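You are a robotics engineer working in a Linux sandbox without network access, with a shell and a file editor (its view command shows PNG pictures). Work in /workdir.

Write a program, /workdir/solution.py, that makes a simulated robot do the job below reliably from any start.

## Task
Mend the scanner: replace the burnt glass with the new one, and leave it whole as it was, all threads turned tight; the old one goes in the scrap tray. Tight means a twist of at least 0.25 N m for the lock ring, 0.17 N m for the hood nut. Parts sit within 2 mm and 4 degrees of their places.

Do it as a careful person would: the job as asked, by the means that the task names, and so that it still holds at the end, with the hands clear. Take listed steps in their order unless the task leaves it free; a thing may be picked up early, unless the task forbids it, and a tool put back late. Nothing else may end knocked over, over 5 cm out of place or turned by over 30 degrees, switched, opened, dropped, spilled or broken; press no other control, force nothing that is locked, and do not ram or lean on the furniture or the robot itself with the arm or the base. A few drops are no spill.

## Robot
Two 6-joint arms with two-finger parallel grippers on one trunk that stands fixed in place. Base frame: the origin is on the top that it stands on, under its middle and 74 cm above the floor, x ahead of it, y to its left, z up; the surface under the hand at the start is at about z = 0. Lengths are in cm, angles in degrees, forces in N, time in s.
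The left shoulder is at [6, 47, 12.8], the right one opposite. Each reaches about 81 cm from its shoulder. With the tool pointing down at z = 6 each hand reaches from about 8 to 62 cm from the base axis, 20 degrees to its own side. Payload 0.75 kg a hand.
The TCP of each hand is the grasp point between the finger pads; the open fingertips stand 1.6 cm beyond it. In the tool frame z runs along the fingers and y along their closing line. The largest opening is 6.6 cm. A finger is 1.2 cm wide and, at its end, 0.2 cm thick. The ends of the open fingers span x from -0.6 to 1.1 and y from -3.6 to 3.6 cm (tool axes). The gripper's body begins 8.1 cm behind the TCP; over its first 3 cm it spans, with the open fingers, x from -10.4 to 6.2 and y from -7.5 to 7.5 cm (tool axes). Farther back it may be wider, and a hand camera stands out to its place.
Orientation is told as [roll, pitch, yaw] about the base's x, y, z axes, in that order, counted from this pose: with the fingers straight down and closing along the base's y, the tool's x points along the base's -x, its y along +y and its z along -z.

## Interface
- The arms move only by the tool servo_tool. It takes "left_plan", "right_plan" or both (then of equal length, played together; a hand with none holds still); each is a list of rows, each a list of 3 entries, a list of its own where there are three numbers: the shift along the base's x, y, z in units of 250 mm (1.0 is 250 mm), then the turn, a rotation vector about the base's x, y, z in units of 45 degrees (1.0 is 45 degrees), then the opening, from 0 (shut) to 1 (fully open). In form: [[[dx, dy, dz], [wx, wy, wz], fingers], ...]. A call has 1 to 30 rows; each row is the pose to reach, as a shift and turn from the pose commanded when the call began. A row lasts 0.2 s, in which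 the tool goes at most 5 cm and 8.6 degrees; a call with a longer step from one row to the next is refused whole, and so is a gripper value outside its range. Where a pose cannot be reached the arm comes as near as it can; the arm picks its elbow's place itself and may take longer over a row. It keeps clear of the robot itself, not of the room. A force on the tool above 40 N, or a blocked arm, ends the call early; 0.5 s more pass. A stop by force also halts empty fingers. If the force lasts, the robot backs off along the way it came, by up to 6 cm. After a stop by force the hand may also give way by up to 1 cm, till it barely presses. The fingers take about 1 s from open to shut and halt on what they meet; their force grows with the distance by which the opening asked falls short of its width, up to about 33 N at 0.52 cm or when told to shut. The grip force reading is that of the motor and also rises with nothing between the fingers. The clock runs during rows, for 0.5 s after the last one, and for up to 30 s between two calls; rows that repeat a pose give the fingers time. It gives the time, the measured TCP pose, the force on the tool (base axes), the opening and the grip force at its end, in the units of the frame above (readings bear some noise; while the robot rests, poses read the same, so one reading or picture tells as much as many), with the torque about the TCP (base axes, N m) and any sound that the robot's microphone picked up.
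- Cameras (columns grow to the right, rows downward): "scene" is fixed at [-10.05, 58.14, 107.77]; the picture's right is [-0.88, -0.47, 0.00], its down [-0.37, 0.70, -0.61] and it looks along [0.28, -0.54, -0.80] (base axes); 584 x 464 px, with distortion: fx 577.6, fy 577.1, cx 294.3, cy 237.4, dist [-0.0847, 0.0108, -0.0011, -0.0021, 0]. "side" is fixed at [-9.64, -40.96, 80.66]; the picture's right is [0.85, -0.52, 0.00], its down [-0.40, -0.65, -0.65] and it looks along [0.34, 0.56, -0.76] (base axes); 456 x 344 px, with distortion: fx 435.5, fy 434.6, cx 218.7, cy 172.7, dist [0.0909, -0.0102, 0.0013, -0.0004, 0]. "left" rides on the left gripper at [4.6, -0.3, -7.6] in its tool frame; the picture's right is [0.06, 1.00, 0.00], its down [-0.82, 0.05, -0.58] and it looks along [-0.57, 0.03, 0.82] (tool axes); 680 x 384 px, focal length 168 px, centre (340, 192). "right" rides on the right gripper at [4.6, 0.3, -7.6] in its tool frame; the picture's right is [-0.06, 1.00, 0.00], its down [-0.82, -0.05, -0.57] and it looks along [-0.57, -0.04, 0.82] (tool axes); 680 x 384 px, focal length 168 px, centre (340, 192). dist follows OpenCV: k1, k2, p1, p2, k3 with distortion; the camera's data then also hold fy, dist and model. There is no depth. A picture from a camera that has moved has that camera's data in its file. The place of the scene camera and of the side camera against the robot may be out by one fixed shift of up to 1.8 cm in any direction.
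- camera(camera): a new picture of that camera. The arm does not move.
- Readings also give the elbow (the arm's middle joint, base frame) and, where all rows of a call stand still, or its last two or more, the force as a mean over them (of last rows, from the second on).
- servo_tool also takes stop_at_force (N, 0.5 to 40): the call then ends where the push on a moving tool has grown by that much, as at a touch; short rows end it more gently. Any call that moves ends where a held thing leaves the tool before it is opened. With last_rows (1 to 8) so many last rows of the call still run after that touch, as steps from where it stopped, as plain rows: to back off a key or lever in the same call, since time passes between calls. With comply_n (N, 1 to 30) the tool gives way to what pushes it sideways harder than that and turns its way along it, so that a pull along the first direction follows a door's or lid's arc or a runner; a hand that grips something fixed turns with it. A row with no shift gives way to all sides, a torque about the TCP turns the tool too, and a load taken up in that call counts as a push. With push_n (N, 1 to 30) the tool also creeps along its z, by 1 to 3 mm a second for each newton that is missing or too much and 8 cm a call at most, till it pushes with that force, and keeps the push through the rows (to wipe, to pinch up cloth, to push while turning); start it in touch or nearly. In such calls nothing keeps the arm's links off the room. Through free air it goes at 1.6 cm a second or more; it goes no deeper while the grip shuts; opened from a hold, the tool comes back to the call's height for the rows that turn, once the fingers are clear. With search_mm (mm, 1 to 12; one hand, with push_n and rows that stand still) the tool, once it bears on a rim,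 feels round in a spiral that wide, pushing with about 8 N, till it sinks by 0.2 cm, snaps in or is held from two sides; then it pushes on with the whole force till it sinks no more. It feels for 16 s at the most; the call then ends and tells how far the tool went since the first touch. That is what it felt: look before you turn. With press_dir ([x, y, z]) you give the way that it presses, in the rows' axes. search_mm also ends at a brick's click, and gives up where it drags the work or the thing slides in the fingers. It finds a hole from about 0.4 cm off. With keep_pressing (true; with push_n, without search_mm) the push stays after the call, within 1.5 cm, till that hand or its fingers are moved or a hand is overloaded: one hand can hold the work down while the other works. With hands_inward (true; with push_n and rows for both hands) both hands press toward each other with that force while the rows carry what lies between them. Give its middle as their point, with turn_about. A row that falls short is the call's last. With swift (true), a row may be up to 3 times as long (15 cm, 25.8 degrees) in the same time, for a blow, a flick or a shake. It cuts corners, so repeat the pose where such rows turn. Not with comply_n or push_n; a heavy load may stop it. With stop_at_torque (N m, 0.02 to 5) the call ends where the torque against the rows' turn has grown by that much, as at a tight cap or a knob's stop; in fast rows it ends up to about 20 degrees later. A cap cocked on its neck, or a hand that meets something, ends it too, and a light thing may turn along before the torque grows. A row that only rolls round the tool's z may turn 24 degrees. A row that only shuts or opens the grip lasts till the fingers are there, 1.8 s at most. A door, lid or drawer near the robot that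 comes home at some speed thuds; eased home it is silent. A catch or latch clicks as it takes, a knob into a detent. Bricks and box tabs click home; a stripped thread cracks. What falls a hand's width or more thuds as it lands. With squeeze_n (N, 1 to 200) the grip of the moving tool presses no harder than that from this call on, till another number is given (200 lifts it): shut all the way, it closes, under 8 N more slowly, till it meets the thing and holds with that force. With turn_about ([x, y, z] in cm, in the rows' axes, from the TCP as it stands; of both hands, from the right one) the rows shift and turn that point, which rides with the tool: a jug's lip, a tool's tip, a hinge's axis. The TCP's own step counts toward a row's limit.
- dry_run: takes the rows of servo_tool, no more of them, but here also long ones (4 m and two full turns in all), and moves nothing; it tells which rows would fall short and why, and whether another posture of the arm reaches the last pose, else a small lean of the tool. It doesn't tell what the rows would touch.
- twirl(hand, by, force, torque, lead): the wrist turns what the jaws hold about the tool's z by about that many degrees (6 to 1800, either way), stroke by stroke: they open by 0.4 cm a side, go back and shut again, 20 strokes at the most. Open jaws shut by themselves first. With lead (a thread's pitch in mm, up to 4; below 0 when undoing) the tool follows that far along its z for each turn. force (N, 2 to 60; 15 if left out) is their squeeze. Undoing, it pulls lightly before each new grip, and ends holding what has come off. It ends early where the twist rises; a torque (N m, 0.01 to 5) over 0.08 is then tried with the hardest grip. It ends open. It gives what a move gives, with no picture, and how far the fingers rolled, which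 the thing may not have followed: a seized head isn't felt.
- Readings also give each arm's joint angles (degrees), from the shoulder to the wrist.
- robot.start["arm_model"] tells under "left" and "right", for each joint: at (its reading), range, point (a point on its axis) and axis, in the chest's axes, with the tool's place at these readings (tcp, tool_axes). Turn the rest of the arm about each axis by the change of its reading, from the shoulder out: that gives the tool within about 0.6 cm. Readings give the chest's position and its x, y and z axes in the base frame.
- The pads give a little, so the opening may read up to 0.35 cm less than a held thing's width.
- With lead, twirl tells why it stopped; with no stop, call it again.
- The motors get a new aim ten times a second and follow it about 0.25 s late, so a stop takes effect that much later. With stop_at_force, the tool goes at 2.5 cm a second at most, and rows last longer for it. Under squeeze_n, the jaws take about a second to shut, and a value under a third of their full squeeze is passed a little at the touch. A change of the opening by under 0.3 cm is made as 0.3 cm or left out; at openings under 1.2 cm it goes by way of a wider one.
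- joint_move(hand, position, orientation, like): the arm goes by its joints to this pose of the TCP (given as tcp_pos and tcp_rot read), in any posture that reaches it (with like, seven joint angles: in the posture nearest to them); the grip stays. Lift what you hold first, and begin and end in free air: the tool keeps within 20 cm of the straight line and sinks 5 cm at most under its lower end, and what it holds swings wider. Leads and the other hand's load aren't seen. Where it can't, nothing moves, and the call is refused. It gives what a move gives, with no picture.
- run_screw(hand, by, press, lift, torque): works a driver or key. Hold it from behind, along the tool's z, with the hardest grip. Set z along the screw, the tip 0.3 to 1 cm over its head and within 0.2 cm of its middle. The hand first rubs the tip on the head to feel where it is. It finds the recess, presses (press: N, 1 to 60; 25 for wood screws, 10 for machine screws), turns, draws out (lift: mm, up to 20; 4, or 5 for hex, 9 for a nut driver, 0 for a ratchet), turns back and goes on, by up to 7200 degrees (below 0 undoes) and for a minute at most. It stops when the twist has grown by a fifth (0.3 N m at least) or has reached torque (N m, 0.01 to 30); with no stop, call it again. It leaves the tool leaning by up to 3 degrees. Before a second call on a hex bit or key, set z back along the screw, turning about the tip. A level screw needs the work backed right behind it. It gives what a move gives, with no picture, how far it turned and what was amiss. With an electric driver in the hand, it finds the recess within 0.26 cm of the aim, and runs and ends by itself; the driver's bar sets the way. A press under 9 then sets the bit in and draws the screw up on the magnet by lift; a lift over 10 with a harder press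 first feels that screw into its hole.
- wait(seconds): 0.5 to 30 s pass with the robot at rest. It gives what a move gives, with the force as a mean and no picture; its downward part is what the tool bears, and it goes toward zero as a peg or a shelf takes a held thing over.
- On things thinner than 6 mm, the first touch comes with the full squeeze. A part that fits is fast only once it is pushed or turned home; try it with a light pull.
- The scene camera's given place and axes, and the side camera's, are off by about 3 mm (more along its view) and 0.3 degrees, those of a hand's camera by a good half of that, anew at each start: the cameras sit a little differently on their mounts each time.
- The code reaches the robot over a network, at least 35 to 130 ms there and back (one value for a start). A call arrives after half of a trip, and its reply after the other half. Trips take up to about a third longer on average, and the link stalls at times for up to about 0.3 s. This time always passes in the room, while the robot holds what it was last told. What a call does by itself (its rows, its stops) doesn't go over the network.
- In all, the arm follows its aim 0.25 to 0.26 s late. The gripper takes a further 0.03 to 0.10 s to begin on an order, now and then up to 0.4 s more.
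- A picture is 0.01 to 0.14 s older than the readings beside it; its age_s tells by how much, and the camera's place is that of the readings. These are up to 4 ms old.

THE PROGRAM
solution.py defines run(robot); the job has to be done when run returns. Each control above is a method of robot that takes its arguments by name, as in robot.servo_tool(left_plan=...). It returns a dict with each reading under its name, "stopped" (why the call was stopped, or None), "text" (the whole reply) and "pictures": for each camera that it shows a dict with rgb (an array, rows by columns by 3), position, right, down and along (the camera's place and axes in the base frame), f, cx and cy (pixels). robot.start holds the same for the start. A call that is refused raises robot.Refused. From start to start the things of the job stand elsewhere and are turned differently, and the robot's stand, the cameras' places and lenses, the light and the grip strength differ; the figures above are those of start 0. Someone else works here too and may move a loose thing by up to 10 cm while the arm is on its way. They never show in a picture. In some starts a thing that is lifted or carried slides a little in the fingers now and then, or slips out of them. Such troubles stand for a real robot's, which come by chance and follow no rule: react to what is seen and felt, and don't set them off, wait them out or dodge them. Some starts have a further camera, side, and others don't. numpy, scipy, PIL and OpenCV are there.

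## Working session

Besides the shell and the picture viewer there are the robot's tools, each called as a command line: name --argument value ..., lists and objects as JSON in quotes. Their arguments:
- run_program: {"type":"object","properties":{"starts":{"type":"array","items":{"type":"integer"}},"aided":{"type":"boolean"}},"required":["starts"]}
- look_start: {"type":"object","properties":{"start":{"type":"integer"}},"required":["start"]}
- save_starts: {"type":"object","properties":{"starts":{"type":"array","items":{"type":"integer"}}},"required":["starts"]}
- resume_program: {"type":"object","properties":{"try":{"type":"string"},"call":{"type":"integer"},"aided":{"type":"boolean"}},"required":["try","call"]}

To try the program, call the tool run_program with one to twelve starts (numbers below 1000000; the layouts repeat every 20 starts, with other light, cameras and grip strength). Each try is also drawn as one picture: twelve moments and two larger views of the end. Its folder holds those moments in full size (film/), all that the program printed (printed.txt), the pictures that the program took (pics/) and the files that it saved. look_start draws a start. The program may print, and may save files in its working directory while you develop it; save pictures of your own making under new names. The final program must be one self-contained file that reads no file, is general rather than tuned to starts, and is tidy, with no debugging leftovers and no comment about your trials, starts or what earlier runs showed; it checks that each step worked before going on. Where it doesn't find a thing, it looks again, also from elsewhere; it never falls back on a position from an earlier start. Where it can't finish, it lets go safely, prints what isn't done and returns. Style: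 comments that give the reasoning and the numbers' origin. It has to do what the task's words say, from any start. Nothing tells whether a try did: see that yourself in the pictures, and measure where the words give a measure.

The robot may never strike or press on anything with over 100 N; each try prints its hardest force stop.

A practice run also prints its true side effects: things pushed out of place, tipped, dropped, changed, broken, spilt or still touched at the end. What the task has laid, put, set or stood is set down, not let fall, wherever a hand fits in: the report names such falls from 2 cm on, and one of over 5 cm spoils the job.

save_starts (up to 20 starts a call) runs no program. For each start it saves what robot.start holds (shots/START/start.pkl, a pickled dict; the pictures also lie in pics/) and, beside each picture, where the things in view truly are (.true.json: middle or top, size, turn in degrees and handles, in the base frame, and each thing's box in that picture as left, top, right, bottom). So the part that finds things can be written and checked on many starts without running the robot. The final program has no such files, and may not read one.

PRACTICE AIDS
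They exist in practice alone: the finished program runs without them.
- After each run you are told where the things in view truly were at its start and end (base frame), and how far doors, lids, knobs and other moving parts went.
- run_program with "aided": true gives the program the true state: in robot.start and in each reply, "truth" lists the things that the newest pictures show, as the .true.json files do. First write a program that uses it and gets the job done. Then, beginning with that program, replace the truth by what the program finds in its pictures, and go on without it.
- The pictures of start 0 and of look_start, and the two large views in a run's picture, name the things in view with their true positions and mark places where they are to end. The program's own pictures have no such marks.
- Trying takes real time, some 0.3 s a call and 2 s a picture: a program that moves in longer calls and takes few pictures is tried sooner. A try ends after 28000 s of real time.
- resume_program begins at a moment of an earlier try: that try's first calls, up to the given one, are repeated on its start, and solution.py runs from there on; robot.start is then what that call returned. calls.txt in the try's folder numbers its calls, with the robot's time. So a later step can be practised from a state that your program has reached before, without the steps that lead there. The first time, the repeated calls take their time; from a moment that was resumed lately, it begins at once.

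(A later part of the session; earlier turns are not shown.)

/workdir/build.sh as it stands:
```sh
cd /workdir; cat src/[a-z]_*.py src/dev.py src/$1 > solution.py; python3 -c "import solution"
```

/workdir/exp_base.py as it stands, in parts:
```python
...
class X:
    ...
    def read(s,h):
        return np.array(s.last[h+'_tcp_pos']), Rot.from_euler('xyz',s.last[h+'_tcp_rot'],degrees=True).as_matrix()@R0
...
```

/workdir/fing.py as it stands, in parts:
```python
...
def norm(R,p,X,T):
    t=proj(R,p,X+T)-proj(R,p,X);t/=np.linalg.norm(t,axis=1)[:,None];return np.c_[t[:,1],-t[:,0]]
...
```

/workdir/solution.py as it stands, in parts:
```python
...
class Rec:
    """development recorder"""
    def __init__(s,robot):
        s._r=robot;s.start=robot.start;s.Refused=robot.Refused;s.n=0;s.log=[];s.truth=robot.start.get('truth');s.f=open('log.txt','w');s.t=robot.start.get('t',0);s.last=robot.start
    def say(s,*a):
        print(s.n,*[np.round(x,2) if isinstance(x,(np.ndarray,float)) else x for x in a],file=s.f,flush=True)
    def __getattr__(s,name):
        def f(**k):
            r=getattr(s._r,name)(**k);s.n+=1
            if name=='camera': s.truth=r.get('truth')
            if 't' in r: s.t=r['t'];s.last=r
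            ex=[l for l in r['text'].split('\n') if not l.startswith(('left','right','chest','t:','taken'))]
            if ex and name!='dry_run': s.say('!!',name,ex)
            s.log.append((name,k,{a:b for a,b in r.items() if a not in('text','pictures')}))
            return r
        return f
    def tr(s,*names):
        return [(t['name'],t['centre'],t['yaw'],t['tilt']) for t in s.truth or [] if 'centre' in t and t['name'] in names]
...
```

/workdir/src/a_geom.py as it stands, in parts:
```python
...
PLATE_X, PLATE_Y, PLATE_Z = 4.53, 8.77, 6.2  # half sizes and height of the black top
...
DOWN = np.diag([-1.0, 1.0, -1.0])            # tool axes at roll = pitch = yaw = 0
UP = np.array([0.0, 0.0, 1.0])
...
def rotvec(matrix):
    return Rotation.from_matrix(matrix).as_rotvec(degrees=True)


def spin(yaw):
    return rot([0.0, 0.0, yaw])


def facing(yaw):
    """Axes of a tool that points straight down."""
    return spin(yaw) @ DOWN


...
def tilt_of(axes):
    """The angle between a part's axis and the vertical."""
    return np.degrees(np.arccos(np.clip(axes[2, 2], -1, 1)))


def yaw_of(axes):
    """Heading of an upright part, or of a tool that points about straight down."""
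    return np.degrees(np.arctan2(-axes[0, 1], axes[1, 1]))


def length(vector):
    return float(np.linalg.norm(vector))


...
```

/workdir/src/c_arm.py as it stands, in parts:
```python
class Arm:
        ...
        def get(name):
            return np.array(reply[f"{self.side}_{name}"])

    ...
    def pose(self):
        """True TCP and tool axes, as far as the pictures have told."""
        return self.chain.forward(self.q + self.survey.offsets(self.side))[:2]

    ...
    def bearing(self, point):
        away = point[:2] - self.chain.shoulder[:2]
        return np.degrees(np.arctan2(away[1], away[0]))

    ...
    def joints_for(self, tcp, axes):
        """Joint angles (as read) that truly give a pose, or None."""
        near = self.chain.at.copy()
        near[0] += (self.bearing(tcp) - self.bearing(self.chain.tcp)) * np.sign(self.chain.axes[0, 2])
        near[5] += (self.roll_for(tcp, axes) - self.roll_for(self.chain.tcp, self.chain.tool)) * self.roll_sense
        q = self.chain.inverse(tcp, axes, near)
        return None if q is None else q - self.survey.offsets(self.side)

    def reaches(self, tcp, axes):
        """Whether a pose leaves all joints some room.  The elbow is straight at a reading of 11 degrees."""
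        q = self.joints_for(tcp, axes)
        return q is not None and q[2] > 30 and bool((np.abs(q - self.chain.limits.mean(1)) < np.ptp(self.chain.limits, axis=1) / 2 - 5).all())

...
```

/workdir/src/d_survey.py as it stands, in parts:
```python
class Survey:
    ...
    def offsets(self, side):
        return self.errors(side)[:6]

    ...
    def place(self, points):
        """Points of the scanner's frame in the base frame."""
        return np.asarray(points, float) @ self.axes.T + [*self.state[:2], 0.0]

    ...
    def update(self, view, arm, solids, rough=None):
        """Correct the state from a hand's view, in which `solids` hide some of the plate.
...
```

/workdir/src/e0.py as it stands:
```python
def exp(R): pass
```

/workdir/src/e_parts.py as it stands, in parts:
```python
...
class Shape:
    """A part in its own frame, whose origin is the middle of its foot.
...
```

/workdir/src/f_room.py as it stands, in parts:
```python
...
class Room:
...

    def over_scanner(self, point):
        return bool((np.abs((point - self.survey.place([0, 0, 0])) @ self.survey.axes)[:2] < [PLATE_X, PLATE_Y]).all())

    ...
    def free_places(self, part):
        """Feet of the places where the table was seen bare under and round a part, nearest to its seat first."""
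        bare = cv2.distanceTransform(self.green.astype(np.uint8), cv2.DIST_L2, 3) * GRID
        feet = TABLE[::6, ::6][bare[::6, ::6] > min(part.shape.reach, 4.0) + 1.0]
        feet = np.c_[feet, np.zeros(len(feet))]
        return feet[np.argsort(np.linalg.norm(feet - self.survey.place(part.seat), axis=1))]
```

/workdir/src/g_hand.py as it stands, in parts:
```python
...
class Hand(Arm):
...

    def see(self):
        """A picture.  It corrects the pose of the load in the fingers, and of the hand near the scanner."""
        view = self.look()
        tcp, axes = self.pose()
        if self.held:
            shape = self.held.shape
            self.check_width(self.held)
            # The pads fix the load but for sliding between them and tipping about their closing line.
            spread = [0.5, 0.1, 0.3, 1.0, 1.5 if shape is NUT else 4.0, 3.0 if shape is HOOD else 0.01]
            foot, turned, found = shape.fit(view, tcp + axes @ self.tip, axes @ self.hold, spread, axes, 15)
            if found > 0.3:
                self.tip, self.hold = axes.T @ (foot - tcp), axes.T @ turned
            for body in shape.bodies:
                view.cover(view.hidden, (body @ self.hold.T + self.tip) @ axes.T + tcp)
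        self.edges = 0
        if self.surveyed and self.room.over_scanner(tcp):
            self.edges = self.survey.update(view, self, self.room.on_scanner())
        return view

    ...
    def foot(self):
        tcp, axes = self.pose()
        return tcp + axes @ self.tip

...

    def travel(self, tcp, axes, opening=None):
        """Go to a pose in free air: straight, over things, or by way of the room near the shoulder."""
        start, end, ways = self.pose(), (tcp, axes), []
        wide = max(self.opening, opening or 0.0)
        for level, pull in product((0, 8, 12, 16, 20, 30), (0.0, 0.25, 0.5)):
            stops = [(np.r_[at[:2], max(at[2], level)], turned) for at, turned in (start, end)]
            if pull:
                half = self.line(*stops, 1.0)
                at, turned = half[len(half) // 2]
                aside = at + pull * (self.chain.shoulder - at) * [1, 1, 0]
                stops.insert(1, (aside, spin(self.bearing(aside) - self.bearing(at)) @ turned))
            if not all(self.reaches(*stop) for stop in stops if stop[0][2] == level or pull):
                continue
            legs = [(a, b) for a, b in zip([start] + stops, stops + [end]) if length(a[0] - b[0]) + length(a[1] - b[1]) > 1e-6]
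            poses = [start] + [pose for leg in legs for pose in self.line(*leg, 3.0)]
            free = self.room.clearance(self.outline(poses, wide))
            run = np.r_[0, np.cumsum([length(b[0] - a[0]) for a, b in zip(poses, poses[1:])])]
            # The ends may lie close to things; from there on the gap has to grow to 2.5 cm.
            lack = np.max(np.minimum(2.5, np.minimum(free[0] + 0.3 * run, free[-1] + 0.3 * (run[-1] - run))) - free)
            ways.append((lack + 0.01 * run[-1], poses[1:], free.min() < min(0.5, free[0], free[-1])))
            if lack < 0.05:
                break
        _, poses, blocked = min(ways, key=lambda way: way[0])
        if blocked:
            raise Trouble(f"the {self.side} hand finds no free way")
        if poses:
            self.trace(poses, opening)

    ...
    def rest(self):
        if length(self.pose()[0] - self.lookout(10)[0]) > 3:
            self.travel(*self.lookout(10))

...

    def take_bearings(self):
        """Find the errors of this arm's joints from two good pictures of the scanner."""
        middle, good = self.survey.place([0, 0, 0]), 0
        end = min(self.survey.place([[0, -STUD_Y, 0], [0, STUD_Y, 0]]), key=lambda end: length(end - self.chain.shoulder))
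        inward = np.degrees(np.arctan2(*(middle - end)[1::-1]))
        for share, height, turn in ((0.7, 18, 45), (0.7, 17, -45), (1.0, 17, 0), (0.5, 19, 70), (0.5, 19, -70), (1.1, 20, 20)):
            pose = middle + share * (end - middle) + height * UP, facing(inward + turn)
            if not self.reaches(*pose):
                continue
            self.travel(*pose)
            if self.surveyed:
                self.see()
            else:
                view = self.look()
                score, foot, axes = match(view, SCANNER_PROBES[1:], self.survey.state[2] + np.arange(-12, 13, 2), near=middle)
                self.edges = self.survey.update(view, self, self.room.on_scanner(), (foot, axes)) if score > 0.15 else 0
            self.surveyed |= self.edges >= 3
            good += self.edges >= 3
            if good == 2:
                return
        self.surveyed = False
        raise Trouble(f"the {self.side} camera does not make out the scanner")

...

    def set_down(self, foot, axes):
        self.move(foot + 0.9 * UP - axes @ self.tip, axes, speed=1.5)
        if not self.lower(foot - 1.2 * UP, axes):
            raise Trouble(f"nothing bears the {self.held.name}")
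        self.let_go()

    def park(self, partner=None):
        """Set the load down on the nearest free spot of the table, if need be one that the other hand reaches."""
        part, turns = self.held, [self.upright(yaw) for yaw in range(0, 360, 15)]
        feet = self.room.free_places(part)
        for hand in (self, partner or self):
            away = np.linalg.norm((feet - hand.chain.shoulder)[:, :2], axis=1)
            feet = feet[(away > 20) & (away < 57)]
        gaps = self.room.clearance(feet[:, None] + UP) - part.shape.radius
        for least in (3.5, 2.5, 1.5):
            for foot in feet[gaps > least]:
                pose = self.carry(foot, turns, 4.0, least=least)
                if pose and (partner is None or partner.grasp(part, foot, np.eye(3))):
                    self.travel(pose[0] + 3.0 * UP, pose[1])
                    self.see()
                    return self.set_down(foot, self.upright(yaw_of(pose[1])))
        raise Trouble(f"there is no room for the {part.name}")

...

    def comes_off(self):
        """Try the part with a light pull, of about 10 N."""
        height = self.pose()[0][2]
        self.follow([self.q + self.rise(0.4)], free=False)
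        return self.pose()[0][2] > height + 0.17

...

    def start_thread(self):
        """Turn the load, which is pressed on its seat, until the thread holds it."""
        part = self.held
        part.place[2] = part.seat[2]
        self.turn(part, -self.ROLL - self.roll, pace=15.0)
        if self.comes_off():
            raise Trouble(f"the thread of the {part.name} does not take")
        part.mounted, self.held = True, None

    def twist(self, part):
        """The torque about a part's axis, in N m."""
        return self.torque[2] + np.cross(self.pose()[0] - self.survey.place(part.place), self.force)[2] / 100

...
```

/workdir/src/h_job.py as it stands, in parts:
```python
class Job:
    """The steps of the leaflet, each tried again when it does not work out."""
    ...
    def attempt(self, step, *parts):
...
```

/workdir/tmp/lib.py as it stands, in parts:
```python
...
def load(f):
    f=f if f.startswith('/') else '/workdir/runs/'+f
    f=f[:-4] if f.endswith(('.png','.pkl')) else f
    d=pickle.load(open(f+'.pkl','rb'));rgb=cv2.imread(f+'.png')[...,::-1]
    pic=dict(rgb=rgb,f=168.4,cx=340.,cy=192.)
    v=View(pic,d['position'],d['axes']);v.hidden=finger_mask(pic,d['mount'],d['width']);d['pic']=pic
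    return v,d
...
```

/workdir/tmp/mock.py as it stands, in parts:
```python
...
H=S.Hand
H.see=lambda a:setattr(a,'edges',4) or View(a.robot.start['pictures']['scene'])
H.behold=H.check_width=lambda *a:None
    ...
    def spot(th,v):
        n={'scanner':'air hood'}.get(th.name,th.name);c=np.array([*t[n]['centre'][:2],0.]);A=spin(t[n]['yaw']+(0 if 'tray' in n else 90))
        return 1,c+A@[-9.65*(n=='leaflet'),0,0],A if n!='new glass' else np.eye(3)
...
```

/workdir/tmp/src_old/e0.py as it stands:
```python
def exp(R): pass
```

View /workdir/tmp/m.png

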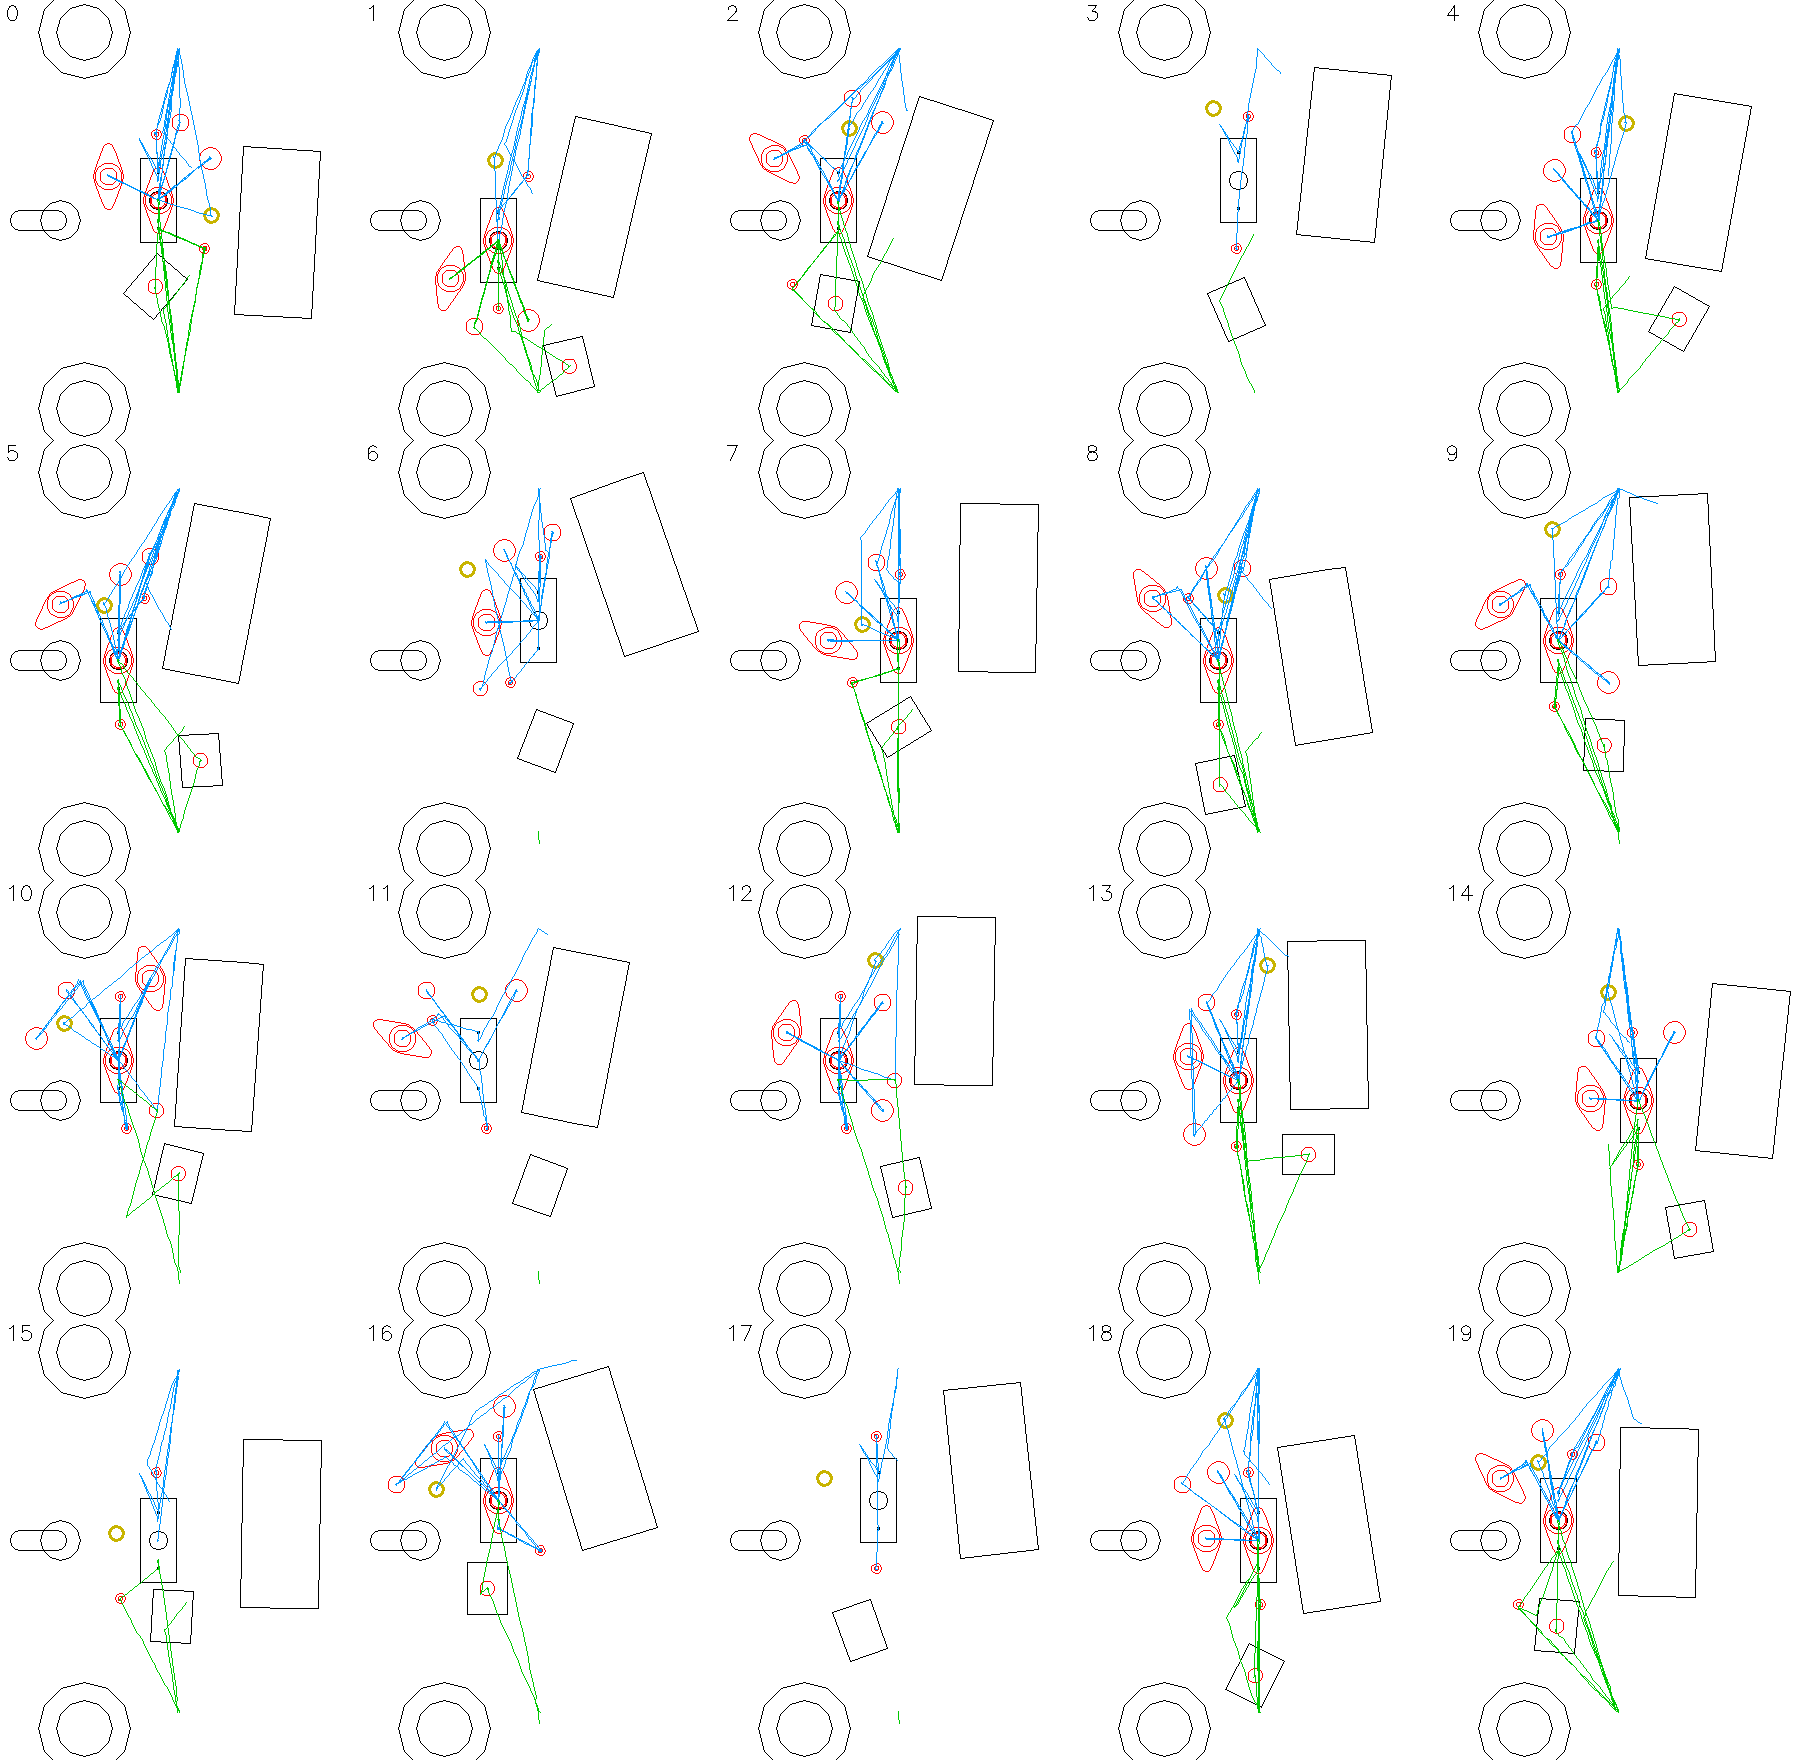

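```bash
cd /workdir; python3 - <<'E'
s=open('src/g_hand.py').read()
s=s.replace('''    def see(self):
        """A picture.  It corrects the pose of the load in the fingers, and of the hand near the scanner."""''','''    def see(self, margin=0.0):
        """A picture.  It corrects the pose of the load in the fingers, and of the hand over the scanner."""''')
s=s.replace("if self.surveyed and self.room.over_scanner(tcp):","if self.surveyed and self.room.over_scanner(tcp, margin):")
s=s.replace('''    def travel(self, tcp''','''    def within_reach(self, tcp, axes):
        """A pose, drawn towards the shoulder as far as the arm's length asks."""
        for _ in range(12):
            if length((tcp - self.chain.shoulder)[:2]) < 35 or self.reaches(tcp, axes):
                break
            tcp = tcp - spin(self.bearing(tcp))[:, 0]
        return tcp, axes

    def travel(self, tcp''')
s=s.replace("stops = [(np.r_[at[:2], max(at[2], level)], turned) for at, turned in (start, end)]",
"stops = [self.within_reach(np.r_[at[:2], level], turned) if level > at[2] else (at, turned) for at, turned in (start, end)]")
s=s.replace("if not all(self.reaches(*stop) for stop in stops if stop[0][2] == level or pull):","if any(self.joints_for(*stop) is None for stop in stops):")
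s=s.replace('''            pose = middle + share * (end - middle) + height * UP, facing(inward + turn)
            if not self.reaches(*pose):
                continue
            self.travel(*pose)
            if self.surveyed:
                self.see()
''','''            self.travel(*self.within_reach(middle + share * (end - middle) + height * UP, facing(inward + turn)))
            if self.surveyed:
                self.see(margin=10.0)
''')
s=s.replace('''        feet = self.room.free_places(part)
        for hand in (self, partner or self):
            away = np.linalg.norm((feet - hand.chain.shoulder)[:, :2], axis=1)
            feet = feet[(away > 20) & (away < 57)]
''','''        feet = self.room.free_places(part)
        away = np.array([np.linalg.norm((feet - hand.chain.shoulder)[:, :2], axis=1) for hand in (self, partner or self)])
        # A short way is best, but an arm that is nearly stretched or folded moves poorly.
        cost = np.linalg.norm(feet - self.survey.place(part.seat), axis=1) + 2 * np.maximum(np.abs(away - 36) - 12, 0).sum(0)
        feet = feet[[k for k in np.argsort(cost) if 19 < away[:, k].min() and away[:, k].max() < 58]]
''')
open('src/g_hand.py','w').write(s)
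s=open('src/f_room.py').read()
s=s.replace('''def over_scanner(self, point):
        return bool((np.abs((point - self.survey.place([0, 0, 0])) @ self.survey.axes)[:2] < [PLATE_X, PLATE_Y]).all())''','''def over_scanner(self, point, margin=0.0):
        return bool((np.abs((point - self.survey.place([0, 0, 0])) @ self.survey.axes)[:2] - margin < [PLATE_X, PLATE_Y]).all())''')
s=s.replace(", nearest to its seat first.",".")
s=s.replace('''        feet = np.c_[feet, np.zeros(len(feet))]
        return feet[np.argsort(np.linalg.norm(feet - self.survey.place(part.seat), axis=1))]''','''        return np.c_[feet, np.zeros(len(feet))]''')
open('src/f_room.py','w').write(s)
E
./build.sh e0.py; cd tmp; sed -i 's/H.see=lambda a:/H.see=lambda a,**k:/' mock.py; python3 mock.py 2>&1 | cut -c1-400
```

```text
0 168 1421 4 l:hood(24,21) r:hood(14,-9) l:hood(12,11) l:lock(37,15) l:seal(30,25) r:burnt(24,-16) l:new l:seal l:hood
1 171 1497 5 l:hood(27,11) r:hood(19,-22) r:hood(7,-15) r:lock(27,-25) r:seal(-4,-15) r:burnt(37,-36) l:new r:seal r:hood
2 175 1651 5 l:hood(6,20) r:hood(3,-16) l:hood(-1,16) l:lock(25,25) l:seal(-12,9) r:burnt(14,-21) l:new l:seal l:hood
3 178 1497 5 l:hood(27,26) l:hood(10,13) l:hood(9,22) l:lock(34,28) l:seal(27,34) l:burnt(17,-7) r:burnt(24,-22) l:new l:seal l:hood
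4 167 1467 4 l:hood(24,17) r:hood(24,-16) l:hood(12,11) l:lock(20,23) l:seal(5,20) r:burnt(45,-25) l:new l:seal l:hood
5 172 1602 5 l:hood(21,15) r:hood(15,-16) l:hood(-0,14) l:lock(15,22) l:seal(22,26) r:burnt(35,-25) l:new l:seal l:hood
6 177 1419 4 l:hood(30,26) l:hood(18,1) l:hood(17,13) l:lock(21,28) l:seal(33,32) l:burnt(15,-5) r:burnt(31,-20) l:new l:seal l:hood
7 169 1474 4 l:hood(30,21) r:hood(18,-5) l:hood(12,5) l:lock(17,17) l:seal(24,25) r:burnt(30,-17) l:new l:seal l:hood
8 172 1621 4 l:hood(12,16) r:hood(19,-16) l:hood(3,16) l:lock(16,23) l:seal(25,23) r:burnt(20,-31) l:new l:seal l:hood
9 172 1559 5 l:hood(15,22) r:hood(14,-12) l:hood(-0,14) l:lock(25,19) l:seal(21,27) r:burnt(26,-21) l:new l:seal l:hood
10 175 1510 5 l:hood(18,26) l:hood(-6,14) l:hood(-7,23) l:lock(24,31) l:seal(6,26) l:burnt(16,-7) r:burnt(29,-18) l:new l:seal l:hood
11 173 1459 6 l:hood(3,20) l:hood(-3,16) l:hood(24,31) l:lock(-3,25) l:seal(-11,11) l:burnt(17,-7) r:burnt(30,-21) l:new l:seal l:hood
12 177 1489 6 l:hood(18,26) l:hood(28,4) l:hood(2,17) l:lock(27,25) l:seal(-11,11) l:burnt(17,-7) r:burnt(31,-22) l:new l:seal l:hood
13 168 1423 4 l:hood(24,21) r:hood(24,-12) l:hood(12,11) l:lock(18,26) l:seal(27,28) r:burnt(42,-13) l:new l:seal l:hood
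14 168 1471 4 l:hood(33,17) r:hood(35,-16) l:hood(22,2) l:lock(43,17) l:seal(24,17) r:burnt(47,-32) l:new l:seal l:hood
15 168 1481 4 l:hood(24,17) r:hood(15,-15) l:hood(37,11) l:lock(13,13) l:seal(18,22) r:burnt(28,-19) l:new l:seal l:hood
16 166 1431 5 l:hood(19,26) l:hood(7,22) l:hood(-1,20) l:lock(-12,10) l:seal(-10,28) r:burnt(17,-12) l:new l:seal l:hood
17 177 1496 5 l:hood(24,26) l:hood(37,17) l:hood(33,29) l:lock(14,25) l:seal(3,16) l:burnt(17,-7) r:burnt(20,-22) l:new l:seal l:hood
18 167 1412 4 l:hood(27,17) r:hood(30,-16) l:hood(17,1) l:lock(19,17) l:seal(10,14) r:burnt(29,-34) l:new l:seal l:hood
19 173 1553 5 l:hood(18,22) r:hood(5,-16) l:hood(0,16) l:lock(22,27) l:seal(-12,10) r:burnt(14,-21) l:new l:seal l:hood
```

```bash
cd /workdir; python3 - <<'E'
s=open('src/g_hand.py').read()
s=s.replace('''        # A short way is best, but an arm that is nearly stretched or folded moves poorly.
        cost = np.linalg.norm(feet - self.survey.place(part.seat), axis=1) + 2 * np.maximum(np.abs(away - 36) - 12, 0).sum(0)
''','''        # A short way is best, but an arm that is nearly stretched or folded moves poorly, and behind the mast it is cramped.
        cost = (np.linalg.norm(feet - self.survey.place(part.seat), axis=1)
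                + 2 * np.maximum(np.abs(away - 36) - 12, 0).sum(0) + 2 * np.maximum(-feet[:, 0], 0))
''')
open('src/g_hand.py','w').write(s)
E
cat > src/dev.py <<'E'


import pickle, time, copy, traceback
np.set_printoptions(suppress=True,linewidth=250,precision=2)
NAMES={'hood':'air hood'}
class Rec:
    """development recorder"""
    def __init__(s,robot):
        s._r=robot;s.start=robot.start;s.Refused=robot.Refused;s.n=0;s.log=[];s.truth=robot.start.get('truth');s.f=open('log.txt','w');s.t=robot.start.get('t',0);s.t0=time.time();s.depth=0
    def say(s,*a):
        print(s.n,' '*s.depth,*[np.round(x,2) if isinstance(x,(np.ndarray,float)) else x for x in a],file=s.f,flush=True)
    def __getattr__(s,name):
        if name.startswith('__'): raise AttributeError(name)
        def f(**k):
            r=getattr(s._r,name)(**k);s.n+=1
            if name=='camera': s.truth=r.get('truth')
            if 't' in r: s.t=r['t']
            ex=[l for l in r['text'].split('\n') if not l.startswith(('left','right','chest','t:','taken','every row'))]
            if ex or 'short' in r['text']: s.say('!!',name,ex or r['text'])
            s.log.append((name,k,{a:b for a,b in r.items() if a not in('text','pictures','truth')}))
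            return r
        return f
    def tr(s,part,near):
        c=[t for t in s.truth or [] if 'centre' in t and t['name']==NAMES.get(part.name,part.name)]
        if not c: return ''
        t=min(c,key=lambda t:length(np.array(t['centre'])-near));return f"TRUE {np.array(t['centre'])} tilt {t['tilt']} yaw {t['yaw']}"
def keep(R,a,v,tag,**k):
    cv2.imwrite(f'p{R.n:04d}_{tag}.png',v.rgb[...,::-1].astype(np.uint8))
    pickle.dump(dict(hand=a.side,q=a.q,mount=a.mount,width=a.width,state=a.survey.state,cov=a.survey.cov,position=v.position,axes=v.axes,truth=R.truth,chain=a.chain.__dict__,**k),open(f'p{R.n:04d}_{tag}.pkl','wb'))
def hook(cls,name,before=None,after=None):
    f=getattr(cls,name)
    def g(s,*a,**k):
        R=s.robot
        if before: before(R,s,*a,**k)
        R.depth+=1
        try: r=f(s,*a,**k)
        finally: R.depth-=1
        if after: after(R,s,r,*a,**k)
        return r
    setattr(cls,name,g)
def brief(a):
    p,ax=a.pose();return f"{a.side[0]} {p} {Rotation.from_matrix(ax@DOWN).as_euler('xyz',degrees=True).round(1)} F {a.force} T {a.torque[2]} w {a.width}"
def rel(a,p):
    return (p-a.survey.place([0,0,0]))@a.survey.axes
def seen(R,a,r,*_,**k):
    if a.held:
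        p,A=a.pose();mid=a.foot()+A@a.hold[:,2]*a.held.shape.height/2
        R.say('see',a.edges,'tip',a.tip,'hold',rotvec(a.hold@spin(-yaw_of(a.hold@DOWN.T@DOWN))@DOWN) if 0 else a.hold[:2,2]*57.3,'mid',mid,'rel',rel(a,mid),R.tr(a.held,mid))
    else: R.say('see',a.edges,brief(a),a.survey.state[:3],a.survey.offsets(a.side))
    keep(R,a,r,(a.held.name.replace(' ','') if a.held else 'see'),held=a.held and (a.held.name,a.tip,a.hold))
def checkpoint(R,job,k):
    rs=[job,job.room,*job.hands]
    for o in rs: o.robot=None
    class P(pickle.Pickler):
        def persistent_id(s,o): return next((n for n in('NUT','GLASS','SEAL','RING','HOOD') if o is globals()[n]),None)
    def flat(o): return o
    with open(f'ck{R.n+R.base:04d}_{k}.pkl','wb') as f:
        import copyreg
        P(f).dump(dict(survey=job.survey.__dict__,green=job.room.green,things=[{a:b for a,b in t.__dict__.items() if a in('foot','axes','lost','mounted','place','grasp')} for t in (job.room.scanner,job.room.tray,job.room.leaflet,*job.room.parts)],
            hands=[{a:(job.room.parts.index(b) if a=='held' and b else b) for a,b in h.__dict__.items() if a not in('robot','room','survey','chain')} for h in job.hands],chains=[h.chain.__dict__ for h in job.hands],start={a:b for a,b in R.start0.items() if a!='truth'} if k==0 else None))
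    for o in rs: o.robot=R
def restore(R,f):
    import glob,os
    d=pickle.load(open(f,'rb'));live=R.start;R.start=R.start0=pickle.load(open(glob.glob(os.path.dirname(f)+'/ck*_0.pkl')[0],'rb'))['start'];job=Job(R);job.survey.__dict__.update(d['survey']);job.room.green=d['green']
    for t,s in zip((job.room.scanner,job.room.tray,job.room.leaflet,*job.room.parts),d['things']): t.__dict__.update(s)
    for h,s in zip(job.hands,d['hands']):
        h.__dict__.update(s)
        if h.held is not None: h.held=job.room.parts[h.held]
    return job
def hooks():
    tag=lambda n:(lambda R,s,*a,**k:R.say(n,getattr(s,'side','')[:1],*[getattr(x,'name',x) for x in a if not isinstance(x,Hand)],f't={R.t} real={time.time()-R.t0:.0f}'))
    for n in('pick','park','discard','insert','take_bearings','tighten','start_thread','recover','set_down'): hook(Hand,n,tag(n))
    hook(Hand,'see',after=seen)
    hook(Hand,'behold',after=lambda R,a,r,p,*_:R.say('behold',p.foot,round(tilt_of(p.axes),1),round(yaw_of(p.axes),1),'rel',rel(a,p.foot),R.tr(p,p.foot)))
    hook(Hand,'travel',after=lambda R,a,r,*_:R.say('travel',brief(a)))
    hook(Hand,'grip',after=lambda R,a,r,o,**k:R.say('grip',o,brief(a)))
    hook(Hand,'turn',after=lambda R,a,r,p,ang,**k:R.say('turn',round(ang),r,'roll',a.roll,'tw',a.twist(p),brief(a)))
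    hook(Hand,'comes_off',after=lambda R,a,r:R.say('pull',r,brief(a)))
    hook(Hand,'lower',after=lambda R,a,r,*_:R.say('lower',r,a.foot(),'rel',rel(a,a.foot()),a.force))
    def sett(R,a,r,p,ax,tip=np.zeros(3),**k):
        t,A=a.pose();e=t+A@tip-p
        if length(e[:2])>.12 or abs(e[2])>.26: R.say('settle off',e)
    hook(Hand,'settle',after=sett)
    def spot(R,room,r,t,v):
        R.say('spot',t.name,round(r[0],2),r[1],round(yaw_of(r[2])),R.tr(t,r[1]))
    hook(Room,'spot',after=spot)
    fit=Shape.fit
    def fit2(s,*a,**k):
        r=fit(s,*a,**k)
        if r[2]<.6: REC.say('   weak fit',round(r[2],2))
        return r
    Shape.fit=fit2
def play(R,job,first=0,last=99):
    steps=job.steps()[first:last]
    try:
        for k,s in enumerate(steps,first):
            if k==0 or R.log and R.log[-1][0]!='dry_run': checkpoint(R,job,k)
            R.say('=====',k,s[0],f't={R.t} real={time.time()-R.t0:.0f}');job.attempt(*s[1:])
        for h in job.hands: h.rest()
        R.say('DONE',f't={R.t} real={time.time()-R.t0:.0f}')
    except (Trouble,R.Refused) as e: print('STOPPED',e);R.say('STOPPED',e)
def run(robot):
    global REC,print
    R=REC=Rec(robot);R.base=0;R.start0=R.start;hooks();import builtins
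    def print(*a,**k):
        builtins.print(*a,**k)
        if 'file' not in k: R.say('PRINT',*a)
    try: exp(R)
    finally: pickle.dump(R.log,open('log.pkl','wb'))
E
cat > src/e1.py <<'E'
def exp(R): play(R,Job(R))
E
./build.sh e1.py
```

```text
(no output)
```

run_program --starts '[0]' --aided true

```text
start 0: the program ran to its end; ended at 978 s after 579 calls; force stops 0; side effects: none; picture: runs/016_start0/film.png
truly, at the start (base frame, cm): new glass middle [37.8, 1.2, 0.8], turned -105.0 degrees; seal ring middle [24.5, 5.0, 8.8], turned -90.0 degrees; air hood middle [24.5, 5.0, 9.4], turned -90.0 degrees; lock ring middle [24.5, 5.0, 8.3], turned -90.0 degrees; hood nut middle [24.5, 12.0, 8.0], turned -90.0 degrees; hood nut middle [24.5, -2.0, 8.0], turned -90.0 degrees; burnt glass middle [24.5, 5.0, 8.0], turned -90.0 degrees; scrap tray top [23.7, -16.5, 0.4], turned -131.0 degrees; scrap tray middle [23.7, -16.5, 1.3], turned -131.0 degrees; leaflet middle [54.2, -3.1, 13.3], turned -93.0 degrees
truly, at the end (base frame, cm): new glass middle [24.6, 5.0, 8.0], turned 14.0 degrees; air hood middle [24.6, 5.0, 9.4], turned -90.0 degrees; lock ring middle [24.5, 5.0, 8.3], turned 28.0 degrees; hood nut middle [24.5, 12.0, 8.0], turned -36.0 degrees; hood nut middle [24.5, -2.0, 8.0], turned -125.0 degrees; burnt glass middle [23.7, -16.1, 1.2], turned -74.0 degrees; scrap tray top [23.7, -16.4, 0.4], turned -131.0 degrees; scrap tray middle [23.7, -16.4, 1.3], turned -131.0 degrees
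the new glass does not go onto its seat; trying again
```

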